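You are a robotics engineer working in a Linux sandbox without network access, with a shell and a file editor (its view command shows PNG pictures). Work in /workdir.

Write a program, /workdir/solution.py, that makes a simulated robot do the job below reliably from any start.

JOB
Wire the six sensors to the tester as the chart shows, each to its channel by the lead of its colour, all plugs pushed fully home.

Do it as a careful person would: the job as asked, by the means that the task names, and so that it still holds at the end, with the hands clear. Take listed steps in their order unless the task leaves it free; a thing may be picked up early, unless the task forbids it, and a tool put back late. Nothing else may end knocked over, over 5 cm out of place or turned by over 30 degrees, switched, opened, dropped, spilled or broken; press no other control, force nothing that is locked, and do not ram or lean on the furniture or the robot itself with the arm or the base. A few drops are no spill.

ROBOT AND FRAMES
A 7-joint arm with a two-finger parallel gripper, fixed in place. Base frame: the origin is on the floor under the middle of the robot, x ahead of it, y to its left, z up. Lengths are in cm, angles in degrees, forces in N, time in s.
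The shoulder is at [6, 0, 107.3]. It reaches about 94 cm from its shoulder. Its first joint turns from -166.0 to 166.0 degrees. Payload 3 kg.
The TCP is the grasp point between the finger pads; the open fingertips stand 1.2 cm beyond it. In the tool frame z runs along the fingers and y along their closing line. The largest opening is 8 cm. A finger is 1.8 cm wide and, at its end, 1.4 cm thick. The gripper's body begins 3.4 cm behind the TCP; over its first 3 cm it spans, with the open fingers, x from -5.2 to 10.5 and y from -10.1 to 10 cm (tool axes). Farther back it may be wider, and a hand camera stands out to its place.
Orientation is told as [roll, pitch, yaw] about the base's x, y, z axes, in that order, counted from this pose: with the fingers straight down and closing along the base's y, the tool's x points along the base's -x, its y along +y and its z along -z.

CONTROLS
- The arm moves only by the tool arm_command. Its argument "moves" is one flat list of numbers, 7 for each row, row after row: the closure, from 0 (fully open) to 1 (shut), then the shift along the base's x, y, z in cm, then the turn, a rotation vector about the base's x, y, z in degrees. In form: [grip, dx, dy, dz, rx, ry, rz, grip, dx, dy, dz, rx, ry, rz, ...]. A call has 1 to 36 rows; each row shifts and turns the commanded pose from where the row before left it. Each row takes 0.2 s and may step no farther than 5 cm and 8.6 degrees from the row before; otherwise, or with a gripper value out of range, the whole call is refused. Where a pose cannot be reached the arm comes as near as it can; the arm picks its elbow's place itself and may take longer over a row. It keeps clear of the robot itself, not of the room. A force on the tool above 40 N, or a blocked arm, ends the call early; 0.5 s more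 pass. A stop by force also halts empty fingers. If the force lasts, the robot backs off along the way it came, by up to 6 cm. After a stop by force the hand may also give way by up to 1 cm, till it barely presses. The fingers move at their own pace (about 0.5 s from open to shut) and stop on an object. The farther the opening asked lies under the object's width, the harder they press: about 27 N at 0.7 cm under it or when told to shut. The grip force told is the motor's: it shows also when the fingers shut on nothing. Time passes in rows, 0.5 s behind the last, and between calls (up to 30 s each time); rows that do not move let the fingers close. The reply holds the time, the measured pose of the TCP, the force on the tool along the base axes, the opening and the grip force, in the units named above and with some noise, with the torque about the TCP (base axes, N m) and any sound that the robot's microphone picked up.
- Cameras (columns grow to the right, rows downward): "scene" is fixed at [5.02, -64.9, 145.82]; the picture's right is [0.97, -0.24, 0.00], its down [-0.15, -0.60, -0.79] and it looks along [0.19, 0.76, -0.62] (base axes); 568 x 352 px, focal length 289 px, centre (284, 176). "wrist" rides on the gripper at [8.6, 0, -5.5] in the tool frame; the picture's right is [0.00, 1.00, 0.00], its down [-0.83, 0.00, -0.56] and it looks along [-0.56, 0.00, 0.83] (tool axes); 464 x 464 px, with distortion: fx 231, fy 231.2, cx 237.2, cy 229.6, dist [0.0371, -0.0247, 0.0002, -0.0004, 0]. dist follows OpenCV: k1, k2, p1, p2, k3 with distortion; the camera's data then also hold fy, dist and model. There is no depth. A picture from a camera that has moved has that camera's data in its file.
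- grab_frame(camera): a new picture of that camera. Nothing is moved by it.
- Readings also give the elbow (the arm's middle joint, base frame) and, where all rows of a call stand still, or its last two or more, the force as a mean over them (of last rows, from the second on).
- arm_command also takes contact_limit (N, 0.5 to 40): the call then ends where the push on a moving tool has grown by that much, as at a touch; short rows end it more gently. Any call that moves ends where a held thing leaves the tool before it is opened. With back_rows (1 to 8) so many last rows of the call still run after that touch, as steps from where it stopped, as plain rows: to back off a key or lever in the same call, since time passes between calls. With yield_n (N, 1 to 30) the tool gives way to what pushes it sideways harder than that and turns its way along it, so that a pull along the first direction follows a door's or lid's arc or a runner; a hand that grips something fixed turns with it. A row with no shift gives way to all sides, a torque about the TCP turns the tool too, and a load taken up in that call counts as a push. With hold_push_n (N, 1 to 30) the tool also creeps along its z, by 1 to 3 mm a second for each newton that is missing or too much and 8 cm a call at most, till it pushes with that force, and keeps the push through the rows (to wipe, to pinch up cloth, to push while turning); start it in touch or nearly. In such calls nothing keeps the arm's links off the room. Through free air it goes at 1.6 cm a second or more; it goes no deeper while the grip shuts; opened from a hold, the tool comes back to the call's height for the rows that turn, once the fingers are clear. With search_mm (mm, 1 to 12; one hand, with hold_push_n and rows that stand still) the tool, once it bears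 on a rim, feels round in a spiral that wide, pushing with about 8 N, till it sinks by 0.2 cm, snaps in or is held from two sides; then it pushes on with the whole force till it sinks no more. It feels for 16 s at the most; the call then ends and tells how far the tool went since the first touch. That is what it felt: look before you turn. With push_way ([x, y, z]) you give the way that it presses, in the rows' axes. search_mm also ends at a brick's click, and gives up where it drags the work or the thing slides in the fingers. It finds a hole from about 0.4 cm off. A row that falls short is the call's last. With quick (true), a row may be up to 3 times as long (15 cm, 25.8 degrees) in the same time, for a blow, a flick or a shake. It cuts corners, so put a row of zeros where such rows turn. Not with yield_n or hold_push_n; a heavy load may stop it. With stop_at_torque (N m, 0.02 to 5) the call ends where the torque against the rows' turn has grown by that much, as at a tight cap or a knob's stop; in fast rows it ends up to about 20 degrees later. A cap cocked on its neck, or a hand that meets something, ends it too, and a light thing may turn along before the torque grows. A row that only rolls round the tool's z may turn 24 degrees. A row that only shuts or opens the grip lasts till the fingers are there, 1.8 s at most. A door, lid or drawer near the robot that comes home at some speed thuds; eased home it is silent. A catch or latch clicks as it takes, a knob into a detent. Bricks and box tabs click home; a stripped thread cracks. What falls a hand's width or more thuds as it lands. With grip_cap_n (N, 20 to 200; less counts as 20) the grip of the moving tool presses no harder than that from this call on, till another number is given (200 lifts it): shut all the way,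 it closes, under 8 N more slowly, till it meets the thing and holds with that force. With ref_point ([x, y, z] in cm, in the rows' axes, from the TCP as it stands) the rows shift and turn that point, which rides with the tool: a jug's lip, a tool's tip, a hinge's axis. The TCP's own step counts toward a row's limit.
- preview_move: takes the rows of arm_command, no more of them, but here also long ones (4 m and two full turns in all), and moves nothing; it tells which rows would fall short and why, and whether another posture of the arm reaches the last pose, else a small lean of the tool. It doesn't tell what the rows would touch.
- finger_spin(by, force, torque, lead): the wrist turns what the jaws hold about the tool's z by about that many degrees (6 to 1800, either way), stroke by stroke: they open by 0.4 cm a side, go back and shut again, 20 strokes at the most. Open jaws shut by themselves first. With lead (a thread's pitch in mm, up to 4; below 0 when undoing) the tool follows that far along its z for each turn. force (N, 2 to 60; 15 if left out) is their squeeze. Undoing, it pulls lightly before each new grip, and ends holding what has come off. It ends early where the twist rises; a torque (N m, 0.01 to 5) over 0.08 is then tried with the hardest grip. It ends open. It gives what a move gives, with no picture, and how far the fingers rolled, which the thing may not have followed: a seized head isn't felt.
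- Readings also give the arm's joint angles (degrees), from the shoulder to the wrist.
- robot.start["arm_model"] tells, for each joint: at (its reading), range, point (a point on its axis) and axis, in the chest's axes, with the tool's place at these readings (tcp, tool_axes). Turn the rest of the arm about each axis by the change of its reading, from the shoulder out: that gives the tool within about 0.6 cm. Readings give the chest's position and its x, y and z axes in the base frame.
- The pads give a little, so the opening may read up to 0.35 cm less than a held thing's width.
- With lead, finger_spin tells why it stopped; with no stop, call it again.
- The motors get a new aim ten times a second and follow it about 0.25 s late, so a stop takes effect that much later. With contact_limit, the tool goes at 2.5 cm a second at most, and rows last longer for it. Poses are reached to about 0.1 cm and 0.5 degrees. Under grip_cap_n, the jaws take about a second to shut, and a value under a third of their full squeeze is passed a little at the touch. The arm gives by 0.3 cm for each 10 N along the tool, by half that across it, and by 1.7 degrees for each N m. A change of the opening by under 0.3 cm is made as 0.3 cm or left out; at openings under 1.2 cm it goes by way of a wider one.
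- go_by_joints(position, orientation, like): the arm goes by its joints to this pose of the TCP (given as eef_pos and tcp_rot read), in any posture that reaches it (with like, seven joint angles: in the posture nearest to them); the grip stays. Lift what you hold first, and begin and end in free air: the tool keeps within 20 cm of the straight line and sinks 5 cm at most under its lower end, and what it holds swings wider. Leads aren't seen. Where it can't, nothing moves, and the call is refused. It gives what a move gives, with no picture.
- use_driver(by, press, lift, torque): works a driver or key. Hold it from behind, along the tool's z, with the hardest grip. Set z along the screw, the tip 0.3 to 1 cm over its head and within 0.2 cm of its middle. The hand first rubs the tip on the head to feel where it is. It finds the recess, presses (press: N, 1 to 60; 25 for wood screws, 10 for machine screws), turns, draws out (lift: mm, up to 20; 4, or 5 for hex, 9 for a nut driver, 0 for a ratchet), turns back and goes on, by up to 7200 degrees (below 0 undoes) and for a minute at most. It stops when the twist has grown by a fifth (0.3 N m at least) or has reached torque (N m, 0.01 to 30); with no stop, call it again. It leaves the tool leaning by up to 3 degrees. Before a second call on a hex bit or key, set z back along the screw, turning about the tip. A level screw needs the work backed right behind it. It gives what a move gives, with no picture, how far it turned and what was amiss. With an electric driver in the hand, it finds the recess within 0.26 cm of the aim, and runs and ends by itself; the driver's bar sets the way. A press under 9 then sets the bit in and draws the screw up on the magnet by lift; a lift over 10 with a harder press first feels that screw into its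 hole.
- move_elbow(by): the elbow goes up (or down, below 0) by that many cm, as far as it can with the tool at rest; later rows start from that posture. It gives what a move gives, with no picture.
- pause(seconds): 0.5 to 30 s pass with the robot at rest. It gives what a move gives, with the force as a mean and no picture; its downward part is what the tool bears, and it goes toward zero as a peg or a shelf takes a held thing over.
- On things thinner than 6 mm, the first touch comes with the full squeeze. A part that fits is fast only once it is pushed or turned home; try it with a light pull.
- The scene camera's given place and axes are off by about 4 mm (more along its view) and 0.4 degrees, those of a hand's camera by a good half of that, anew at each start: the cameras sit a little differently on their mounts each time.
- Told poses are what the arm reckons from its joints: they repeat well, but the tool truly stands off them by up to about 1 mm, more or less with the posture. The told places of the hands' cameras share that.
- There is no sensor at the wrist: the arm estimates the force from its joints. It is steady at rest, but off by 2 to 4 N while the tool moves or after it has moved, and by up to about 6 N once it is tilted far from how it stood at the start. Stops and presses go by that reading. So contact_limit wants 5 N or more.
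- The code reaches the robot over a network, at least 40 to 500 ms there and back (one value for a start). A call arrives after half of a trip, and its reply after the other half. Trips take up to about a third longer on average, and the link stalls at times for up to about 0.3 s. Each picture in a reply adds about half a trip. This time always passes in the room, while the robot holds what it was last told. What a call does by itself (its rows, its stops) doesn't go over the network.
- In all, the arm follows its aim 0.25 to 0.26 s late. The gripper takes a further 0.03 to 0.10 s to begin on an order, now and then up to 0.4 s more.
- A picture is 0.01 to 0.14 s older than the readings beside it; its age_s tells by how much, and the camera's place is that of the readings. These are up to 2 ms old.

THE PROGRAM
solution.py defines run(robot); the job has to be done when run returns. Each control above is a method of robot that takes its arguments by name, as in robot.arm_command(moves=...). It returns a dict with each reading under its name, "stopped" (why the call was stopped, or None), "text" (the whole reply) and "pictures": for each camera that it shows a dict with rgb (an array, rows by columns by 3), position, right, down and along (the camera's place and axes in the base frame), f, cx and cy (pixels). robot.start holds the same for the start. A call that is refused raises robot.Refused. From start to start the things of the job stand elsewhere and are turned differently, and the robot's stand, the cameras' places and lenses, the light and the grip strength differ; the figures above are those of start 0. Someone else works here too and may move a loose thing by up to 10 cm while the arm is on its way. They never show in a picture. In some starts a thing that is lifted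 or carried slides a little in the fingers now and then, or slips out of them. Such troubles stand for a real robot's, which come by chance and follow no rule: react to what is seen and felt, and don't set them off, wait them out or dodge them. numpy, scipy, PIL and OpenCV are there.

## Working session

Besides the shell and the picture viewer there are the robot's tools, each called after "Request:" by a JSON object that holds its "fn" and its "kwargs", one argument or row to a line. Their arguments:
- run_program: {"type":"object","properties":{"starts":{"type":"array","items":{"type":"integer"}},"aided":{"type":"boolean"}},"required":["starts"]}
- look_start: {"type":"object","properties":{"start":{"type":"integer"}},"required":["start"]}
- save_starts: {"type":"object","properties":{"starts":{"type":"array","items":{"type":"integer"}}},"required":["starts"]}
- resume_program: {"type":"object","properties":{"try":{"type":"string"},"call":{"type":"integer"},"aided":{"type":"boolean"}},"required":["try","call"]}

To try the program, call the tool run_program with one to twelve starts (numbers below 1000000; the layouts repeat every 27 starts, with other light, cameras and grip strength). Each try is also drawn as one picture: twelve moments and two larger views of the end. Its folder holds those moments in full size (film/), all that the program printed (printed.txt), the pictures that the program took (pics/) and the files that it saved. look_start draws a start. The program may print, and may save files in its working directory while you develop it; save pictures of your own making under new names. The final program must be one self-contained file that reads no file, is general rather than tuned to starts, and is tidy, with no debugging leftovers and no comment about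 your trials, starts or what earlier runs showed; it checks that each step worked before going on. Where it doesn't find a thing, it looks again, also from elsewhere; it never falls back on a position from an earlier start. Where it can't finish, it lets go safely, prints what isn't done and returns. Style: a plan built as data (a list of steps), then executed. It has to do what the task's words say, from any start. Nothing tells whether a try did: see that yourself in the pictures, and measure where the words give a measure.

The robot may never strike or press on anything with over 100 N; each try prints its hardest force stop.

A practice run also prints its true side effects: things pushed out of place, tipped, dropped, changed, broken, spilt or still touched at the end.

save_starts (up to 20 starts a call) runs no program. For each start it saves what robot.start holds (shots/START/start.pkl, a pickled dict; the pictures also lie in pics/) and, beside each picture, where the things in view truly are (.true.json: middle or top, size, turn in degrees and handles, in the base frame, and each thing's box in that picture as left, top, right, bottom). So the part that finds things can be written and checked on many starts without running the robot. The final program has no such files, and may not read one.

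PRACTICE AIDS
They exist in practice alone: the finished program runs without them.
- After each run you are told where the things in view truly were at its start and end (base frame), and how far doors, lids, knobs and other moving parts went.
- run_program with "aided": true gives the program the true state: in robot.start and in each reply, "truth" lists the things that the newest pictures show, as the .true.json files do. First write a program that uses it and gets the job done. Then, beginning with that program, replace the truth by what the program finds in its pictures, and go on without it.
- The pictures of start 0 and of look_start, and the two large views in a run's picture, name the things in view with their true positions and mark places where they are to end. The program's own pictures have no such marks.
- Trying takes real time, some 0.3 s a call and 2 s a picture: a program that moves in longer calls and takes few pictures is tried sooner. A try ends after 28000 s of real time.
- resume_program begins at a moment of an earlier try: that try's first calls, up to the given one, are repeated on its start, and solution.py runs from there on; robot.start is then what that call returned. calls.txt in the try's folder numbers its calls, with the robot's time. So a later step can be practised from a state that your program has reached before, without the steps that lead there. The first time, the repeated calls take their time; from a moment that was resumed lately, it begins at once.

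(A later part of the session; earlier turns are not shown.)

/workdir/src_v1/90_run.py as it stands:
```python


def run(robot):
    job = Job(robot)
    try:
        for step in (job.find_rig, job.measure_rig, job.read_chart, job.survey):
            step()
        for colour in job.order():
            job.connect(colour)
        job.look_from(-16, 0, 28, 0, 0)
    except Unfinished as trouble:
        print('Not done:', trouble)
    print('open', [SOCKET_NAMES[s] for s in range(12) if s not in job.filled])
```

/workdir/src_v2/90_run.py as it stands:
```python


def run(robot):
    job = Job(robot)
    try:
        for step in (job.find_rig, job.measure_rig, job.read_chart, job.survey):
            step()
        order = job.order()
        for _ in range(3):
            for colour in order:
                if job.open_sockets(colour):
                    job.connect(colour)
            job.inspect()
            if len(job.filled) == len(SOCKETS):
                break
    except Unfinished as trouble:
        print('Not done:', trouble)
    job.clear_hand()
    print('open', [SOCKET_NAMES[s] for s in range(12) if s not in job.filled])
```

```bash
cd /workdir; cat src/80_job.py src/90_run.py
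```

```text
# ---------------------------------------------------------------- the job

class Job:
    """What is known of the bench, and the steps that wire it."""

    def __init__(self, robot):
        self.arm = Arm(robot)
        self.views = []
        self.palette = None
        self.wiring = {}
        self.filled = {}
        self.snapped = set()
        self.loose = []
        self.bench = BenchMap()
        self.held = None

    # Finding the rig and reading the chart.

    def look_from(self, x, y, z, yaw, lean):
        self.arm.travel(self.arm.within_reach(Pose([x, y, z], tool_axes(yaw, lean))))
        return self.arm.look()

    def find_rig(self):
        """Look round from above until the tester's lid shows, and work in the rig's frame from then on."""
        first = bearing(self.arm.pose.position - SHOULDER)
        for facing, distance in itertools.product(first + np.array([-10, -45, 25, -80, 60]), (38, 46)):
            self.arm.go(Pose(SHOULDER + distance * heading(facing) + 5 * UP, tool_axes(facing, 12)))
            self.views.append(self.arm.look())
            rig, fit = search_rig(self.views[-1], facing)
            if fit > 0.82:
                self.arm.work_in(rig)
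                return True
        return False

    def measure_rig(self):
        """Fix the places of the sockets and of the camera on the hand, from pictures taken close by."""
        stands = [(-12, -4, 15, 30, 0), (-9, -23, 11, 0, 20), (-9, 0, 11, 0, 20), (-12, 4, 15, -30, 0),
                  (-10, 23, 11, 0, 20)]
        for shift in (0, -2, 2):
            lid_view = self.look_from(-16 + shift, 0, 28, 0, 15)
            views = [lid_view] + [self.look_from(x + shift, y + shift, *rest) for x, y, *rest in stands]
            self.views += views
            rig, _ = fit_rig([lid_view], level_pose(np.zeros(4)))
            found = calibrate(views, np.max([view.grey() for view in self.views], axis=0), rig)
            if found:
                self.arm.mount, rig = found
                self.arm.work_in(self.arm.frame @ rig)
                self.palette = Palette(lid_view.mounted(self.arm.mount).within(rig))
                return True
        return False

    def read_chart(self):
        """Read which lead joins which sensor to which channel, from more places while it is in doubt."""
        evidence = 0
        for stand in [(-4, 0, 33, 0, 30), (0, 0, 38, 0, 22), (-2, 8, 36, 0, 27), (-2, -8, 36, 0, 27),
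                      (-10, 0, 40, 0, 25)]:
            evidence = evidence + chart_evidence(self.look_from(*stand))
            orders, leads = zip(*map(match_rows, evidence))
            if min(leads) > 0.13:
                self.wiring = {list(PRINT_COLOURS)[colour]: sorted([SOCKET_NAMES.index(SENSORS[letter]),
                                                                    SOCKET_NAMES.index(CHANNELS[digit])])
                               for letter, colour, digit in zip(*orders)}
                return True
        return False

    # Keeping track of the loose plugs.

    def open_sockets(self, colour):
        return [socket for socket in self.wiring[colour] if socket not in self.filled]

    def plugs(self, colour):
        """The loose plugs of a colour, from left to right."""
        return sorted((plug for other, plug in self.loose if other == colour), key=lambda plug: -plug.position[1])

    def note_plugs(self, view):
        """Bring the map and the list of loose plugs up to date with a picture."""
        masks = self.palette.masks(view)
        self.bench.update(view, masks, self.filled)
        colours = [colour for colour in self.wiring if self.open_sockets(colour)]
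        found = loose_plugs(view, masks, colours, self.filled)
        kept = [(colour, plug) for colour, plug in self.loose
                if (hidden(view, plug(BODY), self.filled).mean() >= 0.3 or not steeply_seen(view, plug.position))
                and all(np.linalg.norm(plug.position - other.position) > 1.5 for _, other in found)]
        self.loose = []
        for colour, plug in found + kept:
            if len(self.plugs(colour)) < len(self.open_sockets(colour)):
                self.loose.append((colour, plug))

    def look_down_on(self, point):
        """A picture of a place, from as straight above as the arm can reach."""
        self.arm.straighten()
        yaw = bearing(point - self.arm.shoulder)
        for back, lean in ((2, -5), (5, 5), (9, 15), (14, 20), (20, 25)):
            axes = tool_axes(0.0 if back < 5 else yaw, lean)
            place = point - back * heading(yaw) - axes @ self.arm.mount.position
            tool = Pose([*place[:2], TRAVEL_HEIGHT + 1], axes)
            if self.arm.reach_margin(tool) > 0.7:
                break
        self.arm.travel(tool)
        return self.arm.look()

    def survey(self, colours=None):
        """Look over the bench until all loose plugs of these colours are found."""
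        self.arm.grip(WORK_GAP)
        stands = [(-15, 27, 24, 0, -5), (-12, 0, 24, 0, -10), (-12, -27, 24, 0, -10), (-6, -14, 17, 0, -5),
                  (-6, 14, 17, 0, -5), (-22, 42, 20, 20, 5), (-16, -44, 20, 0, -5), (-22, 0, 14, 0, 15)]
        for stand in stands:
            self.note_plugs(self.look_from(*stand))
            if all(len(self.plugs(colour)) == len(self.open_sockets(colour)) for colour in colours or self.wiring):
                return True
        return False

    def order(self):
        """The order of the leads that leaves each of them the freest plug when its turn comes."""
        def troubles(colour, plug):
            cramped = not any(self.has_room(grasp.tool) for grasp in grasps(plug))
            near = plug(area((-1.6, 2.8), (-2.6, 2.6), 0.2))
            return {other: (loop_hazard(self.wiring[other], plug), min(25 * self.bench.seen(other, near).mean(), 1))
                    if other != colour else (0.6 * cramped,) * 2 for other in self.wiring}

        def cost(order):
            total = 0
            for rank, colour in enumerate(order):
                each = [sum(plug[other][place > rank] for place, other in enumerate(order)) for plug in table[colour]]
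                total += min(each, default=0) + 0.15 * sum(each)
            return total

        table = {colour: [troubles(colour, plug) for plug in self.plugs(colour)] for colour in self.wiring}
        return min(itertools.permutations(self.wiring), key=cost)

    # Taking a plug and laying it down.

    def has_room(self, tool, least=0.35):
        return (self.arm.reach_margin(tool) > 0.5 and self.arm.bend_margin(tool) > 3
                and -105 < self.arm.wrist_turn(tool) < 160 and clearance(tool, self.filled) > least)

    def choose_grasp(self, colour, plugs, failed, snagged):
        """Of all grasps with room for the hand, the least awkward and least hindered, and its cost."""
        best, least = None, np.inf
        choices = [grasp for plug in plugs for grasp in grasps(plug, self.bench.cable(colour, plug))]
        for grasp in sorted(choices, key=lambda grasp: grasp.awkwardness):
            cost = grasp.awkwardness + 3 * sum(np.linalg.norm(grasp.spot.position - spot) < 1.2 for spot in failed)
            cost += 6 * (snagged and grasp.by_body)
            if cost < least and grasp.spot.position[0] > BENCH_FRONT + 0.5 and self.has_room(grasp.tool):
                cost += grasp.hindrance(self.bench, colour)
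                if cost < least:
                    best, least = grasp, cost
        return best, least

    def find_grasp(self, colour, failed, snagged):
        """Look closely at the loose plugs of a lead and choose a grasp; None if there is none."""
        seen = []
        for _ in range(5):
            if not self.plugs(colour):
                self.survey([colour])
            close = [plug for plug in self.plugs(colour)
                     if any(np.linalg.norm(plug.position - place) < 5 for place in seen)]
            grasp, cost = self.choose_grasp(colour, close, failed, snagged)
            others = [plug for plug in self.plugs(colour) if plug not in close]
            if cost < 1.5 or not others:
                break
            seen.append(min(others, key=lambda plug: self.choose_grasp(colour, [plug], failed, snagged)[1]).position)
            self.note_plugs(self.look_down_on(seen[-1]))
        return grasp

    def take(self, colour, grasp):
        """Close the fingers on a plug or its cable; False, with the hand open, if they did not get just that."""
        arm = self.arm
        if not arm.travel(grasp.tool.shifted(7 * UP)):
            return False
        view = arm.look()
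        if grasp.by_body and not still_lies(view, self.palette.masks(view), colour, grasp.plug):
            return False
        arm.go(grasp.tool.shifted(1.5 * UP), stride=2.0, contact_limit=SNAG_FORCE)
        if not arm.go(grasp.tool, stride=0.25, contact_limit=6):
            arm.go(arm.aim.shifted(0.1 * UP))
        rise = arm.aim.position[2] - grasp.tool.position[2]
        if rise < 0.6:
            arm.grip(0.0)
            low, high = (1.1, 1.48) if grasp.by_body else (0.08, 0.6)
            if low < arm.opening < high:
                self.held = grasp.held @ slid(0, -rise, 0)
                self.loose = [entry for entry in self.loose if entry[1] is not grasp.plug]
                return True
        self.let_go()
        return False

    def resting(self, plug):
        """The tool's pose with the held plug lying at this pose, as nearly as the hand may lean."""
        tool = plug @ self.held.inverse()
        axes = tool_axes(self.arm.facing(tool), np.clip(self.arm.lean(tool), -10, 25))
        lowest = (np.vstack([HAND, self.held(BODY)]) @ axes[2]).min()
        return Pose([*tool.position[:2], TIP_HEIGHT - lowest], axes)

    def free_place(self, colour, near):
        """A pose on the bare bench near `near` at which the held plug can be laid down and taken again."""
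        tethers = [SOCKETS[socket] for socket in self.wiring[colour] if socket in self.filled]
        best, least = lying(-15, near.position[1], near.yaw), np.inf
        for x, y in itertools.product(steps(-10, -24, 2.0), near.position[1] + steps(-14, 14, 2.0)):
            place = np.array([x, y, PLUG_RADIUS])
            cost = abs(np.linalg.norm(place - near.position) - 7) / 5 + 3 * self.bench.crowding(colour, place, 3.5)
            cost += 3 * sum(np.linalg.norm(place - plug.position) < 5 for plug in self.plugs(colour))
            cost += sum(max(np.linalg.norm(place - tether) - 34, 0) for tether in tethers)
            for yaw in near.yaw * np.array([0.5, 0.0, 1.0]) if cost < least else []:
                plug = lying(x, y, yaw)
                again = grasps(plug)[0].tool
                if self.has_room(self.resting(plug)) and self.arm.reach_margin(again) > 2:
                    best, least = plug, cost
                    break
        return best

    def lay_down(self, colour, near):
        """Lay the held plug on a free place, drawing it back a little so that it lies straight."""
        arm, plug = self.arm, self.free_place(colour, near)
        tool = self.resting(plug)
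        ahead = min(-8 - plug.position[0], 2) * plug.axes[:, 0]
        over = [pose.shifted(max(7 - pose.position[2], 0) * UP) for pose in (arm.aim, tool.shifted(ahead))]
        if arm.go(*over, tool.shifted(ahead / 2 + UP), contact_limit=SNAG_FORCE):
            arm.go(tool, stride=0.25, contact_limit=6)
        else:
            self.sink()
        self.leave(colour)

    def sink(self):
        """Lower what is held to the bench, straight below the hand or clear of the rig."""
        arm = self.arm
        for _ in range(3):
            x, y, _ = arm.aim.position
            below = Pose([np.clip(x, BENCH_FRONT + 7, -11), y, 2], tool_axes(arm.facing(arm.aim), 15))
            if arm.go(arm.within_reach(below), contact_limit=SNAG_FORCE) or arm.aim.position[2] < 5:
                return
            if arm.cramped:
                arm.straighten()

    def leave(self, colour):
        """Let go of a plug that rests on the bench, noting where it lies."""
        plug = self.arm.pose @ self.held
        self.loose.append((colour, lying(*plug.position[:2], plug.yaw)))
        self.let_go()

    def let_go(self):
        self.arm.grip(WORK_GAP)
        self.held = None
        self.arm.go(self.arm.aim.shifted(3 * UP), stride=1.0)

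    # Carrying a plug to its socket.

    def still_held(self):
        return self.arm.opening > 1.0

    def hoist(self):
        """Lift the held plug until its lead hangs free; False if it snags or slips.

        The way leads toward the sockets and tips the plug up, so that a wired lead lying on it slides off behind.
        """
        arm, start = self.arm, self.arm.aim
        x, y, _ = start.position
        outward, turned = bearing(start.position - arm.shoulder), arm.wrist_turn(start)
        path = []
        for ahead, z, keep, most in ((x, 6.5, 0.8, 22), (max(x, -6), 11, 0.2, 30), (-3, 19, 0, 38),
                                     (-6, HANG_DEPTH + 6, 0, 30)):
            poses = [Pose([ahead, y, z], tool_axes(outward + keep * turned, lean)) for lean in steps(most, 10, 4.0)]
            path.append(arm.within_reach(next((pose for pose in poses if arm.bend_margin(pose) > 8), poses[-1])))
        if not arm.go(*path[:-1], contact_limit=SNAG_FORCE):
            return False
        arm.raise_elbow()
        # The trailing plug may jerk once as it comes free.
        return any(arm.go(path[-1], contact_limit=SNAG_FORCE) for _ in range(2)) and self.still_held()

    def choose_landing(self, colour):
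        """The socket for the held plug, and a free place within the lead's length for the plug that hangs."""
        best, least = None, np.inf
        for (first, second), x, length in itertools.product(itertools.permutations(self.wiring[colour]),
                                                            steps(-25, -17, 2.0), steps(30, 38, 2.0)):
            side = np.sign(SOCKET_Y[second] - SOCKET_Y[first])
            place = np.array([x, SOCKET_Y[first] + side * np.sqrt(length ** 2 - (x + PLUG_FRONT) ** 2), 0])
            cost = self.bench.crowding(colour, place, 4.5) + abs(x + 23) / 10 + abs(length - 36) / 12
            cost += max(self.arm.within_reach(self.over(place)).position[0] - self.over(place).position[0], 0)
            again = grasps(lying(x, place[1], side * 90))[0].tool
            cost += max(3 - self.arm.reach_margin(again), 0) + max(-100 - self.arm.wrist_turn(again), 0) / 12
            if cost < least and place[1] > BENCH_RIGHT + 12:
                best, least = (first, place), cost
        return best

    def over(self, place, height=HANG_DEPTH):
        """The tool's pose with the plug at the other end of the held lead hanging over a place."""
        outward = bearing(place - self.arm.shoulder)
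        return Pose(place + HANG_BACK * heading(outward) + height * UP, tool_axes(outward, 20))

    def lay_out(self, colour):
        """Set the hanging plug down on a free place; returns the socket for the held one."""
        arm = self.arm
        view = self.look_from(-10, arm.aim.position[1] / 2, HANG_DEPTH + 5, 0, -10)
        self.bench.update(view, self.palette.masks(view), self.filled)
        socket, place = self.choose_landing(colour)
        arm.go(arm.within_reach(self.over(place, HANG_DEPTH + 5)), stride=2.5)
        arm.raise_elbow()
        arm.command(arm.rest(8))
        touch, end = arm.within_reach(self.over(place)), self.checkpoint(socket)
        toppled = Pose([*(0.8 * touch.position + 0.2 * end.position)[:2], HANG_DEPTH - 6], touch.axes)
        arm.go(touch, toppled, stride=1.0)
        arm.go(end, stride=2.0)
        self.loose = [entry for entry in self.loose if entry[0] != colour]
        self.loose.append((colour, lying(*place[:2], bearing(place - end.position))))
        return socket

    def checkpoint(self, socket):
        """A pose before a socket from which the camera sees the held plug against the bare bench."""
        return self.arm.within_reach(Pose([-16, SOCKET_Y[socket], 9.0], tool_axes(0, -8)))

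    def carry(self, socket):
        """Bring the held plug of a half-wired lead before its socket; False if it snags."""
        start, end = self.arm.aim, self.checkpoint(socket)
        lifted = start.shifted(9 * UP - 2 * heading(self.arm.facing(start)))
        return self.arm.travel(end, via=lifted, contact_limit=SNAG_FORCE)

    def measure_hold(self, colour, socket):
        """Measure how the plug sits in the fingers; False if it has gone or sits too badly to go in."""
        if not self.still_held():
            return False
        view = self.arm.look()
        slide, filling = fit_held(view, self.palette.masks(view), colour, self.held)
        if filling < 0.7:
            return False
        self.held = self.held @ slid(*slide)
        tool = self.before_socket(socket, -0.15)
        offset = seated(socket, -0.15).local(tool.position)
        return (8 < self.arm.lean(tool) < 34 and -1.2 < offset[0] and offset[2] < 1.35
                and clearance(tool, self.filled) > 0)

    # Putting a plug into its socket.

    def before_socket(self, socket, short):
        """The tool's pose with the held plug `short` of home, rolled as far as reach demands."""
        def tool(roll, short):
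            return seated(socket, short) @ Pose(np.zeros(3), turn('x', roll)) @ self.held.inverse()

        def worth(roll):
            room = clearance(tool(roll, 0), set(self.filled) - {socket})
            return min(self.arm.reach_margin(tool(roll, -0.8)), 1.5) + 3 * min(room, 0.3) - abs(roll) / 100

        return tool(max(steps(-20, 20, 5.0), key=worth), short)

    def miss(self, socket):
        """How far the held plug is short of home, and how far it is off the socket's axis."""
        offset = seated(socket).local((self.arm.pose @ self.held).position)
        return -offset[0], np.hypot(*offset[1:])

    def push(self, socket):
        """Push the held plug straight in, harder if it has entered but not snapped; True if it is in."""
        arm = self.arm
        arm.heard = ''
        for force in (24, 32):
            start = self.before_socket(socket, self.miss(socket)[0])
            arm.go(start, self.before_socket(socket, -1.3), stride=0.12, contact_limit=force)
            arm.go(arm.pose)
            short, aside = self.miss(socket)
            if 'snap' in arm.heard or short > 0.45 or aside > 0.3:
                break
        return 'snap' in arm.heard or (short < HOME_MARGIN and aside < 0.3)

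    def insert(self, colour, socket):
        """Put the held plug into a socket and let go of it; False, still holding it, if it does not go in."""
        arm = self.arm
        for search in (False, True):
            if not self.measure_hold(colour, socket):
                return False
            ready = self.before_socket(socket, 1.6)
            if not arm.go(ready.shifted([-1, 0, 4]), ready, contact_limit=SNAG_FORCE):
                arm.go(arm.aim.shifted([-2, 0, 3]), self.checkpoint(socket), contact_limit=SNAG_FORCE)
                continue
            arm.heard = ''
            if search:
                arm.feel_home(20, 5)
            if 'snap' in arm.heard or self.push(socket):
                self.release(colour, socket)
                return True
            self.withdraw(socket)
        return False

    def release(self, colour, socket):
        self.filled[socket] = colour
        if 'snap' in self.arm.heard:
            self.snapped.add(socket)
        self.let_go()

    def withdraw(self, socket):
        """Draw the held plug straight out of a socket and back to where its hold is measured."""
        self.arm.go(self.arm.aim.shifted([-2, 0, 0]), stride=0.2)
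        self.arm.go(self.arm.aim.shifted(4 * UP), self.checkpoint(socket), contact_limit=SNAG_FORCE)

    def regrip(self, socket):
        """Take hold of the plug in a socket again; False, with the hand open, if there is none."""
        self.held = Pose([-0.7, 0, 0.8], tool_axes(0, 20)).inverse()
        tool = self.before_socket(socket, 0)
        if self.arm.travel(tool.shifted(4 * UP)) and self.arm.go(tool, stride=0.5, contact_limit=SNAG_FORCE):
            self.arm.grip(0.0)
            self.filled.pop(socket)
            self.snapped.discard(socket)
            if self.still_held():
                return True
        self.let_go()
        return False

    def seen_short(self, socket, view=None):
        """How far short of home the plug in a socket shows, or None if it does not show."""
        view = view or self.look_down_on(SOCKETS[socket] - [4, 0, 0])
        return fit_seated(view, self.palette.masks(view), self.filled[socket], socket)

    def is_home(self, socket, view=None):
        short = self.seen_short(socket, view)
        return short is not None and short < (HOME_MARGIN if socket in self.snapped else HOME_MARGIN / 2)

    def secure(self, socket):
        """Look at the plug in a socket; push it again if in doubt, and take it out if it still shows short."""
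        colour = self.filled[socket]
        if self.is_home(socket) or not self.regrip(socket):
            return
        self.push(socket)
        self.release(colour, socket)
        if (self.seen_short(socket) or 0) < HOME_MARGIN:
            self.snapped.add(socket)
        elif self.regrip(socket):
            self.withdraw(socket)
            self.put_aside(colour, socket)

    def put_aside(self, colour, socket):
        """Lay a plug that did not go into its socket where it can be taken anew."""
        if self.arm.opening > 0.08:
            self.lay_down(colour, lying(-14, SOCKET_Y[socket], 0))
        else:
            self.let_go()

    def place_plug(self, colour):
        """Bring the plug just taken to its socket and put it in; False if it snagged on the way."""
        sockets = self.open_sockets(colour)
        if not (self.hoist() if len(sockets) == 2 else self.carry(sockets[0])):
            if self.arm.opening < 0.08:
                self.let_go()
                return True
            self.sink()
            self.leave(colour)
            return False
        socket = self.lay_out(colour) if len(sockets) == 2 else sockets[0]
        if self.insert(colour, socket):
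            self.secure(socket)
        else:
            self.put_aside(colour, socket)
        return True

    def start_afresh(self, colour):
        """Pull out the one plug of a lead that is in, and lay the lead out anew by that plug."""
        for socket in set(self.wiring[colour]) & set(self.filled):
            if self.regrip(socket):
                self.withdraw(socket)
                self.place_plug(colour)

    def connect(self, colour):
        """Put both plugs of a lead into their sockets; True if they are in."""
        failed, snagged = [], False
        for attempt in range(12):
            if not self.open_sockets(colour):
                break
            grasp = self.find_grasp(colour, failed, snagged)
            if len(self.open_sockets(colour)) == 1 and (not grasp or attempt == 7):
                self.start_afresh(colour)
            elif not grasp:
                break
            elif not self.take(colour, grasp):
                failed.append(grasp.spot.position)
            elif grasp.by_body:
                snagged = not self.place_plug(colour)
            else:
                self.lay_down(colour, grasp.plug)
                snagged = False
        return not self.open_sockets(colour)

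    def inspect(self):
        """Look at the plugs in their sockets, three at a time, and secure those in doubt; True if none was."""
        doubtful = False
        for group in np.arange(len(SOCKETS)).reshape(-1, 3).tolist():
            view = self.look_down_on(SOCKETS[group[1]] - [4, 0, 0])
            for socket in group:
                if socket in self.filled and not self.is_home(socket, view):
                    doubtful = True
                    self.secure(socket)
        return not doubtful

    def clear_hand(self):
        """Set down whatever is held and take the hand up, away from the work."""
        if self.held:
            self.sink()
            self.let_go()
        if self.palette:
            self.arm.travel(Pose([-16, 0, 28], tool_axes(0, 0)))

    def undone(self):
        """What is left to do, in words."""
        if not self.wiring:
            return ['no sensor is wired']
        return [f'the {colour} lead is not in socket {SOCKET_NAMES[socket]}'
                for colour in self.wiring for socket in self.open_sockets(colour)]


# ---------------------------------------------------------------- the plan

Step = namedtuple('Step', 'words action vital')
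ROUNDS = 4


def preparation_plan(job):
    return [Step('find the tester', job.find_rig, vital=True),
            Step('measure the sockets', job.measure_rig, vital=True),
            Step('read the chart', job.read_chart, vital=True),
            Step('find all plugs', job.survey, vital=False)]


def wiring_plan(job):
    return ([Step(f'connect the {colour} lead', partial(job.connect, colour), vital=False) for colour in job.order()]
            + [Step('see that all plugs are home', job.inspect, vital=False)])


def execute(plan):
    """Take the steps in their order and return those that did not work; a vital one ends the job."""
    failed = []
    for step in plan:
        if not step.action():
            if step.vital:
                raise Unfinished(f'could not {step.words}')
            failed.append(step)
    return failed


def run(robot):
    job = Job(robot)
    try:
        execute(preparation_plan(job))
        plan = wiring_plan(job)
        for _ in range(ROUNDS):
            failed = execute(plan)
            if not failed:
                break
        troubles = [f'could not {step.words}' for step in failed]
    except (Unfinished, robot.Refused) as trouble:
        troubles = [str(trouble)]
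    job.clear_hand()
    for trouble in troubles + job.undone():
        print('Not done:', trouble)
```

```bash
cd /workdir; cat src/60_plugs.py src/70_grasps.py
```

```text
# ---------------------------------------------------------------- plugs in pictures

def eight_sided(profile):
    angles = np.radians(22.5 + 45 * np.arange(8))
    corners = np.stack([0 * angles, np.cos(angles), np.sin(angles)], axis=1) / np.cos(angles[0])
    return np.vstack([corners * radius + [x, 0, 0] for x, radius in profile])


BODY, BOOT = eight_sided(BODY_PROFILE), eight_sided(BOOT_PROFILE)


def tints(rgb, white):
    levels = cv2.GaussianBlur(np.float32(rgb / white), (0, 0), 0.5)
    red, green, blue = np.moveaxis(levels / (levels.sum(axis=-1, keepdims=True) + 0.06), -1, 0)
    return np.stack([red - green, blue - (red + green) / 2], axis=-1), levels.max(axis=-1)


class Palette:
    """Tells the leads' colours apart, given how the tester's lid and the bench look."""

    def __init__(self, view):
        lid, bench = area((5, 8), (-8, 8), 0.2), area((-20, -4), (-16, 16), 0.5)
        self.white = np.median(view.sample(lid + TESTER_TOP * UP), axis=(0, 1))
        self.bench = np.median(tints(view.sample(bench), self.white)[0], axis=(0, 1))

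    def masks(self, view):
        """For each colour and the bench, how far each pixel is of it, from 0 to 1; also each pixel's level."""
        tint, level = tints(view.rgb, self.white)
        masks = {'level': level, 'bench': np.float32(tint @ self.bench > 0.3 * self.bench @ self.bench)}
        for colour, pure in TINTS.items():
            way = pure - self.bench
            length = np.linalg.norm(way)
            share = (tint - self.bench) @ way / length ** 2
            aside = np.abs((tint - self.bench) @ [-way[1], way[0]]) / length
            if colour == 'white':
                mask = np.clip((share - 0.55) / 0.3, 0, 1) * np.clip((level - 0.3) / 0.15, 0, 1)
                mask *= np.clip((1.35 - share) / 0.15, 0, 1) * np.clip((0.07 - aside) / 0.03, 0, 1)
            else:
                off_hue = np.abs(wrap(np.degrees(np.arctan2(tint[..., 1], tint[..., 0])) - bearing(pure)))
                near = np.maximum((0.065 - aside) / 0.03, (13 - off_hue) / 5 * (share > 0.6))
                mask = np.clip((share - 0.25) / 0.5, 0, 1) * np.clip(near, 0, 1)
            masks[colour] = np.float32(mask)
        return masks


def depth_inside(corners, pixels):
    """How many pixels deep each pixel lies in the convex hull of the corners."""
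    hull = cv2.convexHull(np.float32(corners))[:, 0]
    sides = np.roll(hull, -1, axis=0) - hull
    normals = sides[:, ::-1] * np.float32([-1, 1]) / (np.linalg.norm(sides, axis=1, keepdims=True) + 1e-6)
    return (normals @ pixels.T - (hull * normals).sum(axis=1, keepdims=True)).min(axis=0)


class PlugPatch:
    """The part of a picture round a plug, against which poses of that plug are scored."""

    def __init__(self, view, masks, colour, middle, span=3.4):
        self.view = view
        self.scale = view.picture['f'] / view.camera.local(middle)[2]
        centre = np.clip(view.project(middle), 0, len(view.rgb) - 1)
        low, high = (np.clip(centre + sign * span * self.scale, 0, len(view.rgb)).astype(int) for sign in (-1, 1))
        skip = max(1, int(self.scale / 12))
        rows, columns = np.mgrid[low[1]:high[1]:skip, low[0]:high[0]:skip].reshape(2, -1)
        self.pixels = np.float32(np.c_[columns, rows])
        self.colour, self.bench, level = (masks[name][rows, columns] for name in (colour, 'bench', 'level'))
        self.black = np.clip((0.8 - level / (np.percentile(level, 60) + 0.01)) / 0.35, 0, 1)
        self.area = 3 * (self.scale / skip) ** 2
        self.blur = 1.5 * skip

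    def parts(self, plug):
        body, boot = (np.clip(depth_inside(self.view.project(plug(part)), self.pixels) / self.blur + 0.5, 0, 1)
                      for part in (BODY, BOOT))
        if plug.local(self.view.camera.position)[0] < BOOT_PROFILE[1][0]:
            return body * (1 - boot), boot
        return body, boot * (1 - body)

    def score(self, plug):
        body, boot = self.parts(plug)
        return (body @ (2 * self.colour - 1) + boot @ (2 * self.black - 1)) / self.area

    def quality(self, plug):
        """How well the colour fills the body and ends there, and how much bench shows round it."""
        depth = depth_inside(self.view.project(plug(BODY)), self.pixels) / self.scale
        rim, around = (depth < -0.15) & (depth > -0.6), (depth < -0.3) & (depth > -1.2)
        inside, spilt, bench = (mask @ part / (part.sum() + 1e-6) for mask, part in (
            (self.colour, self.parts(plug)[0]), (self.colour, rim), (self.bench, around)))
        return inside - spilt, bench


def lying(x, y, yaw, height=PLUG_RADIUS):
    return level_pose([x, y, height, yaw])


def fit_lying(patch, mask, x, y):
    """The pose of a plug that lies near (x, y), with its cable behind it."""
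    def score(numbers):
        return patch.score(lying(*numbers))

    def with_cable(fit):
        stub = lying(*fit[0], height=0.5)(area((-4.6, -3.0), (-0.7, 0.7), 0.2))
        return fit[1] + 0.5 * patch.view.sample(stub, mask).max(axis=1).mean()

    yaw = max(steps(0, 340, 20), key=lambda yaw: score([x, y, yaw]))
    fits = [climb(score, np.array([x, y, way]), np.array([0.3, 0.3, 8])) for way in (yaw, yaw + 180)]
    return lying(*max(fits, key=with_cable)[0])


def still_lies(view, masks, colour, plug):
    """Whether a picture shows the plug where it was seen before."""
    patch = PlugPatch(view, masks, colour, plug.position)
    numbers, _ = climb(lambda numbers: patch.score(plug @ lying(*numbers, height=0)), np.zeros(3),
                       np.array([0.3, 0.3, 8]))
    return np.hypot(*numbers[:2]) < 0.8 and patch.quality(plug @ lying(*numbers, height=0))[0] > 0.35


def seated(socket, short=0.0):
    """The pose of a plug in a socket, `short` of being home."""
    return Pose(SOCKETS[socket] - [PLUG_FRONT + short, 0, 0], np.eye(3))


def hand_outlines(gap):
    """Corners of the convex parts of the hand that the wrist camera sees."""
    parts = [box((-2, 2), (-10, 10), (-5, -3.7))]
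    for side in (1, -1):
        tip = box((-0.9, 0.9), side * (gap / 2 + np.array([0, 1.45])), (-0.6, 1.0))
        root = box((-1.1, 1.1), side * (gap / 2 + np.array([1.0, 3.0])), [-3.7])
        parts += [tip, np.vstack([tip[::2], root])]
    return parts


def hidden(view, points, filled):
    """Which points are out of the picture, or behind the hand, the rig or a plug in a socket."""
    blocked = ~view.holds(points, 6)
    pixels = np.float32(view.project(points)).reshape(-1, 2)
    outlines = [view.tool(part) for part in hand_outlines(view.picture['gap'])]
    outlines += [box(xs, ys, (1.0, top)) for xs, ys, top in RIG_BLOCKS]
    for corners in outlines + [seated(socket)(BODY) for socket in filled]:
        if view.camera.local(corners)[:, 2].min() > 0:
            blocked |= (depth_inside(view.project(corners), pixels) > -1).reshape(blocked.shape)
    return blocked


def loose_plugs(view, masks, colours, filled):
    """The plugs of these colours that lie on the bench in a picture, as (colour, pose)."""
    step = 0.15
    points = area((-33, 33), (-33, 33), step) + [*view.camera.position[:2], PLUG_RADIUS]
    shown = ~hidden(view, points, filled) & steeply_seen(view, points)
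    found = []
    for colour in colours:
        plan = view.sample(points, masks[colour]) * shown
        core = cv2.GaussianBlur(plan, (0, 0), 0.45 / step) - 0.8 * cv2.GaussianBlur(plan, (0, 0), 2.0 / step)
        blobs, count = ndimage.label(core > 0.42)
        fits = []
        for row, column in ndimage.center_of_mass(core, blobs, range(1, count + 1)):
            middle = points[int(round(row)), int(round(column))]
            patch = PlugPatch(view, masks, colour, middle)
            plug = fit_lying(patch, masks[colour], *middle[:2])
            filling, bench = patch.quality(plug)
            if filling > 0.55 and bench > (0.5 if colour == 'white' else 0.1):
                fits.append((filling, plug))
        for _, plug in sorted(fits, key=lambda fit: -fit[0]):
            if all(np.linalg.norm(plug.position - other.position) > 1.3 for _, other in found):
                found.append((colour, plug))
    return [(colour, plug) for colour, plug in found if hidden(view, plug(BODY), filled).mean() < 0.3]


def steeply_seen(view, points):
    sight = points - view.camera.position
    return -sight[..., 2] > 0.4 * np.linalg.norm(sight, axis=-1)


def outline_strength(view, slopes, corners):
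    """How strong the picture's edges are along the outline of a convex part."""
    hull = cv2.convexHull(np.float32(view.project(corners)))[:, 0]
    sides = np.roll(hull, -1, axis=0) - hull
    lengths = np.linalg.norm(sides, axis=1) + 1e-6
    pixels = np.float32(hull[:, None] + sides[:, None] * steps(0.1, 0.9, 0.2)[:, None])
    dx, dy = (cv2.remap(slope, pixels[..., 0], pixels[..., 1], cv2.INTER_CUBIC) for slope in slopes)
    across = np.linalg.norm(dx * sides[:, None, 1:] - dy * sides[:, None, :1], axis=-1) / lengths[:, None]
    return np.sqrt(across).mean(axis=1) @ lengths / lengths.sum()


def fit_held(view, masks, colour, grip):
    """How a plug seen over the bench lies off `grip` in the fingers (along, up, pitch), and how well it shows."""
    view = view.in_hand()
    patch = PlugPatch(view, masks, colour, grip.position, span=2.2)
    evidence = 0.6 * patch.colour - (1 - patch.colour) * patch.bench
    slopes = np.gradient(cv2.GaussianBlur(np.log(np.float32(view.rgb) + 12), (0, 0), 0.8), axis=(1, 0))

    def score(numbers):
        plug = grip @ slid(*numbers)
        body = patch.parts(plug)[0]
        return (outline_strength(view, slopes, plug(BODY)) + 0.5 * outline_strength(view, slopes, plug(BOOT))
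                + 0.3 * body @ evidence / patch.area - 0.05 * numbers[0] ** 2)

    starts = [np.array([0, rise, pitch]) for rise in steps(-0.7, 0.5, 0.1) for pitch in steps(-24, 24, 3.0)]
    numbers, _ = climb(score, max(starts, key=score), np.array([0.2, 0.05, 2]))
    return numbers, patch.quality(grip @ slid(*numbers))[0]


def slid(along, up, pitch):
    return Pose([along, 0, up], turn('y', pitch))


def fit_seated(view, masks, colour, socket):
    """How far short of home the plug in a socket is, or None if none of that colour shows there."""
    patch = PlugPatch(view, masks, colour, seated(socket).position)

    def posed(numbers):
        return seated(socket, numbers[0]).shifted([0, numbers[1], 0])

    numbers, _ = climb(lambda numbers: patch.score(posed(numbers)), np.zeros(2), np.array([0.3, 0.1]))
    return numbers[0] if patch.quality(posed(numbers))[0] > 0.5 and abs(numbers[1]) < 0.4 else None


class BenchMap:
    """Where each lead was last seen on the bench."""

    STEP = 0.2

    def __init__(self):
        self.points = area((-40, 0), (-58, 58), self.STEP) + 0.3 * UP
        self.layers = {colour: np.zeros(self.points.shape[:2], np.float32) for colour in TINTS}

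    def update(self, view, masks, filled):
        shown = ~hidden(view, self.points, filled) & steeply_seen(view, self.points)
        for colour, layer in self.layers.items():
            plan = view.sample(self.points, masks[colour])
            if colour == 'white':
                plan = np.clip(plan - 3 * cv2.medianBlur(np.uint8(255 * plan), 21) / 255, 0, 1)
            layer[shown] = np.minimum(1.5 * plan[shown], 1)

    def seen(self, colour, points):
        cells = np.float32((points - self.points[0, 0]) / self.STEP)
        return cv2.remap(self.layers[colour], cells[..., 1], cells[..., 0], cv2.INTER_LINEAR)

    def others(self, colour, points):
        return np.max([self.seen(other, points) for other in TINTS if other != colour], axis=0)

    def crowding(self, colour, place, radius):
        """The area that other leads take up round a place, weighted by nearness."""
        around = area((-2 * radius, 2 * radius), (-2 * radius, 2 * radius), 0.25)
        return 0.25 ** 2 * np.sum(self.others(colour, around + place) * np.exp(-(around ** 2).sum(-1) / radius ** 2))

    def cable(self, colour, plug):
        """Poses along the cable behind a plug, facing the plug, as far as it can be followed."""
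        poses, last = [], plug @ lying(BOOT_PROFILE[0][0], 0, 0)
        for _ in range(8):
            ways = last.yaw + np.array(sorted(steps(-40, 40, 4.0), key=abs))
            rays = np.array([last.position - np.outer(steps(0.6, 2.6, 0.2), heading(way)) for way in ways])
            fills = self.seen(colour, rays).mean(axis=1)
            if fills.max() < 0.25:
                break
            way = np.average(ways, weights=fills ** 6)
            last = lying(*(last.position - 1.6 * heading(way))[:2], way)
            poses.append(last)
        return poses


# ---------------------------------------------------------------- room for the hand

def hand_points(gap):
    """Points on the hand's underside and its fingers, in the tool frame."""
    parts = [box(steps(-3.0, 3.4, 1.0), steps(-10.1, 10.1, 1.0), [-3.4]), box((-5.2, -4), (-2.5, 0, 2.5), [-3.4]),
             box((10.5, 7), (-4.5, 0, 4.5), [-4.3])]
    for side in (1, -1):
        parts += [box((-0.9, 0, 0.9), side * (gap / 2 + np.array([0, 0.7, width])), [z])
                  for z, width in ((1.2, 1.4), (-0.6, 1.5), (-2.0, 2.3), (-3.4, 3.0))]
    return np.vstack(parts)


HAND = hand_points(WORK_GAP)


def clearance(tool, filled):
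    """The least distance of the hand from the bench, the rig and the plugs in the filled sockets."""
    points = tool(HAND)
    blocks = RIG_BLOCKS + [((-4.2, 0), SOCKET_Y[socket] + np.array([-0.7, 0.7]), SOCKET_HEIGHT + 0.7)
                           for socket in filled]
    least = points[HAND[:, 2] < 0, 2].min()
    for xs, ys, top in blocks:
        outside = np.maximum([xs[0], ys[0], -np.inf] - points, points - [xs[1], ys[1], top])
        least = min(least, (np.linalg.norm(np.maximum(outside, 0), axis=1) + np.minimum(outside.max(axis=1), 0)).min())
    return least


class Grasp:
    """A way to take a lying plug, by its body or by its cable: the spot, and how the hand is turned and leant."""

    def __init__(self, plug, spot, twist, lean):
        self.plug, self.spot = plug, spot
        self.along = plug.local(spot.position)[0]
        self.distance = np.linalg.norm(plug.position - spot.position)
        self.by_body = self.distance < PLUG_FRONT
        height = TIP_HEIGHT + 1.2 * np.cos(np.radians(lean)) + 0.9 * np.sin(np.radians(abs(lean)))
        self.tool = Pose([*spot.position[:2], height], tool_axes(spot.yaw + twist, lean))
        # The closing fingers turn what they take into line with them.
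        skew = wrap(2 * twist) / 2
        self.held = self.tool.inverse() @ spot @ level_pose([0, 0, 0, skew]) @ spot.inverse() @ plug
        if self.by_body:
            self.awkwardness = abs(self.along + 0.4) + (skew / 25) ** 2 + abs(lean - 20) / 10
        else:
            self.awkwardness = 5 + self.distance / 8 + (skew / 25) ** 2 + abs(lean - 5) / 15 + (skew != twist)

    def hindrance(self, bench, colour):
        """How much cables are in the way: between the fingers, under them, or where the plug would hook them."""
        step = 0.2
        near = area((-1.4, 3.6), (-3, 3), step)
        points = level_pose([*self.spot.position, bearing(self.tool.axes[:, 1]) - 90])(near)
        taken = np.maximum(bench.others(colour, points), bench.seen(colour, points))
        taken *= np.abs(self.spot.local(points)[..., 1]) > (1.05 if self.by_body else 0.7)
        ahead, aside = near[..., 0] > 1.7, np.abs(near[..., 1]) > 1.7
        weight = np.where(ahead, np.where(aside, 0.5, 8 * self.by_body), np.where(aside, 2.5, 10))
        return step ** 2 * np.sum(taken * weight)


def grasps(plug, cable=()):
    """The ways to take a plug by its body, or by these spots of its cable."""
    return ([Grasp(plug, plug @ level_pose([along, 0, 0, 0]), twist, lean)
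             for along in (-0.4, -0.8, -0.1) for twist in (0, -10, 10, -20, 20, -30, 30) for lean in (20, 25)]
            + [Grasp(plug, spot, way + twist, lean)
               for spot in cable for way in (0, 180) for twist in (-25, 0, 25) for lean in (-10, 5, 15, 25)])


def loop_hazard(sockets, plug):
    """How likely a lead wired to these sockets is to lie in the way of a loose plug."""
    ys = SOCKET_Y[sockets]
    angles = np.radians(steps(0, 180, 5.0))
    loop = np.c_[-3 - 16 * np.sin(angles) ** 0.8, ys.mean() + np.ptp(ys) / 2 * np.cos(angles)]
    inside = ys.min() < plug.position[1] < ys.max() and plug.position[0] > -19
    return np.exp(-(np.linalg.norm(loop - plug.position[:2], axis=1).min() / 5) ** 2) + 0.3 * inside
```

```bash
cd /workdir; dev/sm 016_start9058 9000 | cut -c2400-; cat dev/sv; dev/lg 016_start9058 183 230
```

```text
#!/usr/bin/env python3
import sys; sys.path.insert(0,'/workdir/dev')
from tst import *
run=sys.argv[1]; V=loadV(run); sel=[]
for a in sys.argv[2].split(','):
    lo,hi=(a.split('-')*2)[:2]; sel+=[v for v in V if int(lo)<=v.call<=int(hi)]
k=float(sys.argv[3]) if len(sys.argv)>3 else 1
n=min(len(sel),int(1900/(464*k)))
save('a',sheet([up(v.rgb[:424],k,txt=f'{v.call}') for v in sel],n)); print([v.call for v in sel])
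185   fit_seated(purple,4) -> -0.08
185 connect -> True
185 connect(blue)
189  take(blue,G(P(-13.42,27.95 y20) -0.8 c2.2 y-0 l20))
194   * take T(-14.23,27.64,1.59 y0 l20) F[0.8,1.1,-1.2] gap 1.27 g38
198  choose_landing(blue) -> [5,[-23.0,31.1,0.0]]
200  * connect T(-18.39,34.56,49.07 y36 l20) F[-0.7,0.3,-1.5] gap 1.27 g38    OOR
200  J[64,16,20,81,-6,64,3]
203  insert(blue,5)
204    fit_held [[0.84,0.29,5.98],0.53]
204   measure_hold(blue,5) -> False
204  insert -> False
204  lay_down(blue,P(-14.00,2.20 y0))
204   free_place(blue,P(-14.00,2.20 y0)) -> P(-20.00,6.20 y0)
210  take(blue,G(P(-18.01,6.90 y-42) -0.4 c0.0 y-42 l20))
215   * take T(-18.35,7.17,1.71 y-42 l20) F[-0.5,-0.2,-1.5] gap 1.33 g38
217   * hoist T(-2.99,7.15,19.06 y14 l38) F[-0.4,0.1,-0.2] gap 1.33 g38    OOR
217   J[41,34,13,108,-30,2,20]
220  choose_landing(blue) -> [5,[-23.0,31.1,0.0]]
222  * connect T(-18.39,34.52,49.01 y36 l20) F[-0.3,-0.0,-1.6] gap 1.33 g38    OOR
222  J[70,15,13,82,-4,63,2]
225  insert(blue,5)
226    fit_held [[-0.21,0.39,17.96],0.85]
226   measure_hold(blue,5) -> False
226  insert -> False
226  lay_down(blue,P(-14.00,2.20 y0))
226   free_place(blue,P(-14.00,2.20 y0)) -> P(-20.00,6.20 y0)
```

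```bash
cd /workdir; dev/sm 016_start9058 20000 | fold -w 250 | tail -n +11 | cut -c1-260 | head -50; dev/sv 016_start9058 186-194,203-204,208-212,225-226,247-248,269-270,291-292
```

```text
 349 * hoist T(-2.9,7.8,19.1 y15 l38) OOR; 349 J[43,34,11,108,-26,1,16]; 354 * connect T(-18.4,34.5,49.0 y36 l20) OOR; 354 J[49,18,40,81,-14,64,8]; 358 hold[0.07, 0.59, 29.24, 0.28]; 358 measure_hold False; 358 insert -> False; 358 free_place P(-20.0
,6.2 y0); 369 * take T(-19.9,7.9,1.6 y-47 l20) F[-0.6,-0.2,1.0] gap 1.49 g38; 371 take -> False G(P(-19.6,7.6 y-47) -0.4 c0.0 y-47 l20); gj; 407 hold[0.33, -0.2, 21.99, 0.04]; 407 measure_hold False; 407 insert -> False; 407 free_place P(-14.0,32.5 y
0); 420 hold[-0.6, 0.66, 26.04, 0.71]; 420 measure_hold False; 420 insert -> False; 420 free_place P(-22.0,26.5 y0); CONNECT FAILED; 
  424 RED; gj; 430 G(P(-6.5,-11.7 y-7) -0.4 c3.9 y-27 l20); 433 * take T(-6.7,-11.8,4.0 y-27 l21) F[-0.1,-0.4,9.7] gap 2.79 g0 touch; 434 * take T(-6.6,-11.8,3.9 y-27 l21 r1) F[-3.6,0.9,1.6] gap 2.79 g0 touch; 437 take -> False ; 441 G(P(-4.6,-4.8 y-
16) -5.7 c5.7 y-12 l5); 446 * take T(-10.1,-3.2,1.4 y-13 l5) F[-0.8,0.5,-1.1] gap 0.25 g38; 446 free_place P(-24.0,5.1 y-8); 463 * connect T(-17.3,-9.2,49.0 y-2 l20) OOR; 463 J[66,-10,-21,112,-5,57,3]; 
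  498 BLUE; 507 hold[-0.4, 0.62, 29.02, 0.69]; 507 measure_hold False; 507 insert -> False; 507 free_place P(-18.0,30.5 y0); 518 * take T(-18.4,30.2,1.6 y17 l20) F[0.5,-1.1,2.1] gap 1.49 g38; 520 take -> False G(P(-17.9,30.3 y17) -0.4 c0.0 y17 l20); 
522 G(P(-17.9,30.3 y17) -0.4 c3.0 y17 l20); 529 hold[-0.23, 0.68, 31.01, 0.76]; 529 measure_hold False; 529 insert -> False; 529 free_place P(-22.0,26.5 y0); gj; 544 hold[-0.24, 0.69, 31.31, 0.77]; 544 measure_hold False; 544 insert -> False; 544 fre
e_place P(-18.0,30.5 y0); gj; 552 G(P(-17.8,30.2 y15) -0.4 c3.0 y15 l20); 559 hold[-0.28, 0.69, 31.31, 0.77]; 559 measure_hold False; 559 insert -> False; 559 free_place P(-22.0,26.5 y0); gj; 572 * take T(-22.2,26.4,1.6 y13 l20) F[0.4,1.9,-0.0] gap 1
.49 g38; 574 take -> False G(P(-21.7,26.4 y13) -0.4 c0.0 y13 l20); 576 G(P(-21.8,26.4 y12) -0.4 c3.0 y12 l20); 583 hold[-0.18, 0.68, 31.57, 0.76]; 583 measure_hold False; 583 insert -> False; 583 free_place P(-18.0,30.5 y0); gj; 591 start_afresh(blue
); 591 regrip(5); 594 * regrip T(-2.2,2.2,5.0 y-0 l20) F[0.2,0.0,0.1] gap 1.30 g38; 594 withdraw(5); 595 * withdraw T(-4.2,2.2,4.9 y-0 l20) F[-0.2,-0.3,-1.0] gap 1.30 g38 pop; 602 * start_afresh T(-18.3,34.5,49.0 y36 l20) OOR; 602 J[68,16,16,81,-5,64
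,3]; 622 hold[-0.12, 0.5, 23.07, 0.71]; 622 measure_hold False; 622 insert -> False; 622 free_place P(-14.0,32.5 y0); 635 hold[-0.26, 0.47, 21.79, 0.71]; 635 measure_hold False; 635 insert -> False; 635 free_place P(-22.0,26.5 y0); gj; 643 G(P(-21.6,
26.4 y26) -0.4 c3.0 y26 l20); 650 hold[-0.22, 0.5, 21.61, 0.71]; 650 measure_hold False; 650 insert -> False; 650 free_place P(-22.0,26.5 y0); gj; 658 G(P(-21.7,26.3 y29) -0.4 c3.0 y29 l20); 665 hold[-0.11, 0.48, 21.8, 0.68]; 665 measure_hold False; 
665 insert -> False; 665 free_place P(-22.0,26.5 y0); CONNECT FAILED; 
  677 BLUE; 686 hold[-0.22, 0.5, 23.16, 0.66]; 686 measure_hold False; 686 insert -> False; 686 free_place P(-22.0,26.5 y0); 699 hold[-0.13, 0.48, 21.67, 0.71]; 699 measure_hold False; 699 insert -> False; 699 free_place P(-22.0,26.5 y0); gj; 714 hol
d[-0.21, 0.45, 21.86, 0.7]; 714 measure_hold False; 714 insert -> False; 714 free_place P(-16.0,32.5 y0); gj; 729 hold[-0.2, 0.42, 21.09, 0.72]; 729 measure_hold False; 729 insert -> False; 729 free_place P(-20.0,28.5 y0); gj; 744 hold[-0.33, 0.47, 2
2.87, 0.68]; 744 measure_hold False; 744 insert -> False; 744 free_place P(-22.0,26.5 y0); 757 hold[-0.19, 0.46, 21.63, 0.73]; 757 measure_hold False; 757 insert -> False; 757 free_place P(-22.0,26.5 y0); gj; 772 hold[-0.25, 0.44, 20.96, 0.74]; 772 m
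easure_hold False; 772 insert -> False; 772 free_place P(-22.0,26.5 y0); gj; 780 start_afresh(blue); 780 regrip(5); 783 * regrip T(-2.3,2.3,5.0 y-0 l20) F[-1.4,1.7,0.4] gap 1.33 g38; 783 withdraw(5); 784 * withdraw T(-4.3,2.2,5.0 y-0 l20) F[-0.3,-1.4
,0.9] gap 1.30 g38 pop; 791 * start_afresh T(-18.4,34.4,49.1 y37 l20) OOR; 791 J[70,15,14,82,-4,64,2]; 811 hold[-0.04, 0.21, 12.37, 0.86]; 
[187, 189, 191, 204, 210, 212, 226, 248, 270, 292]
```

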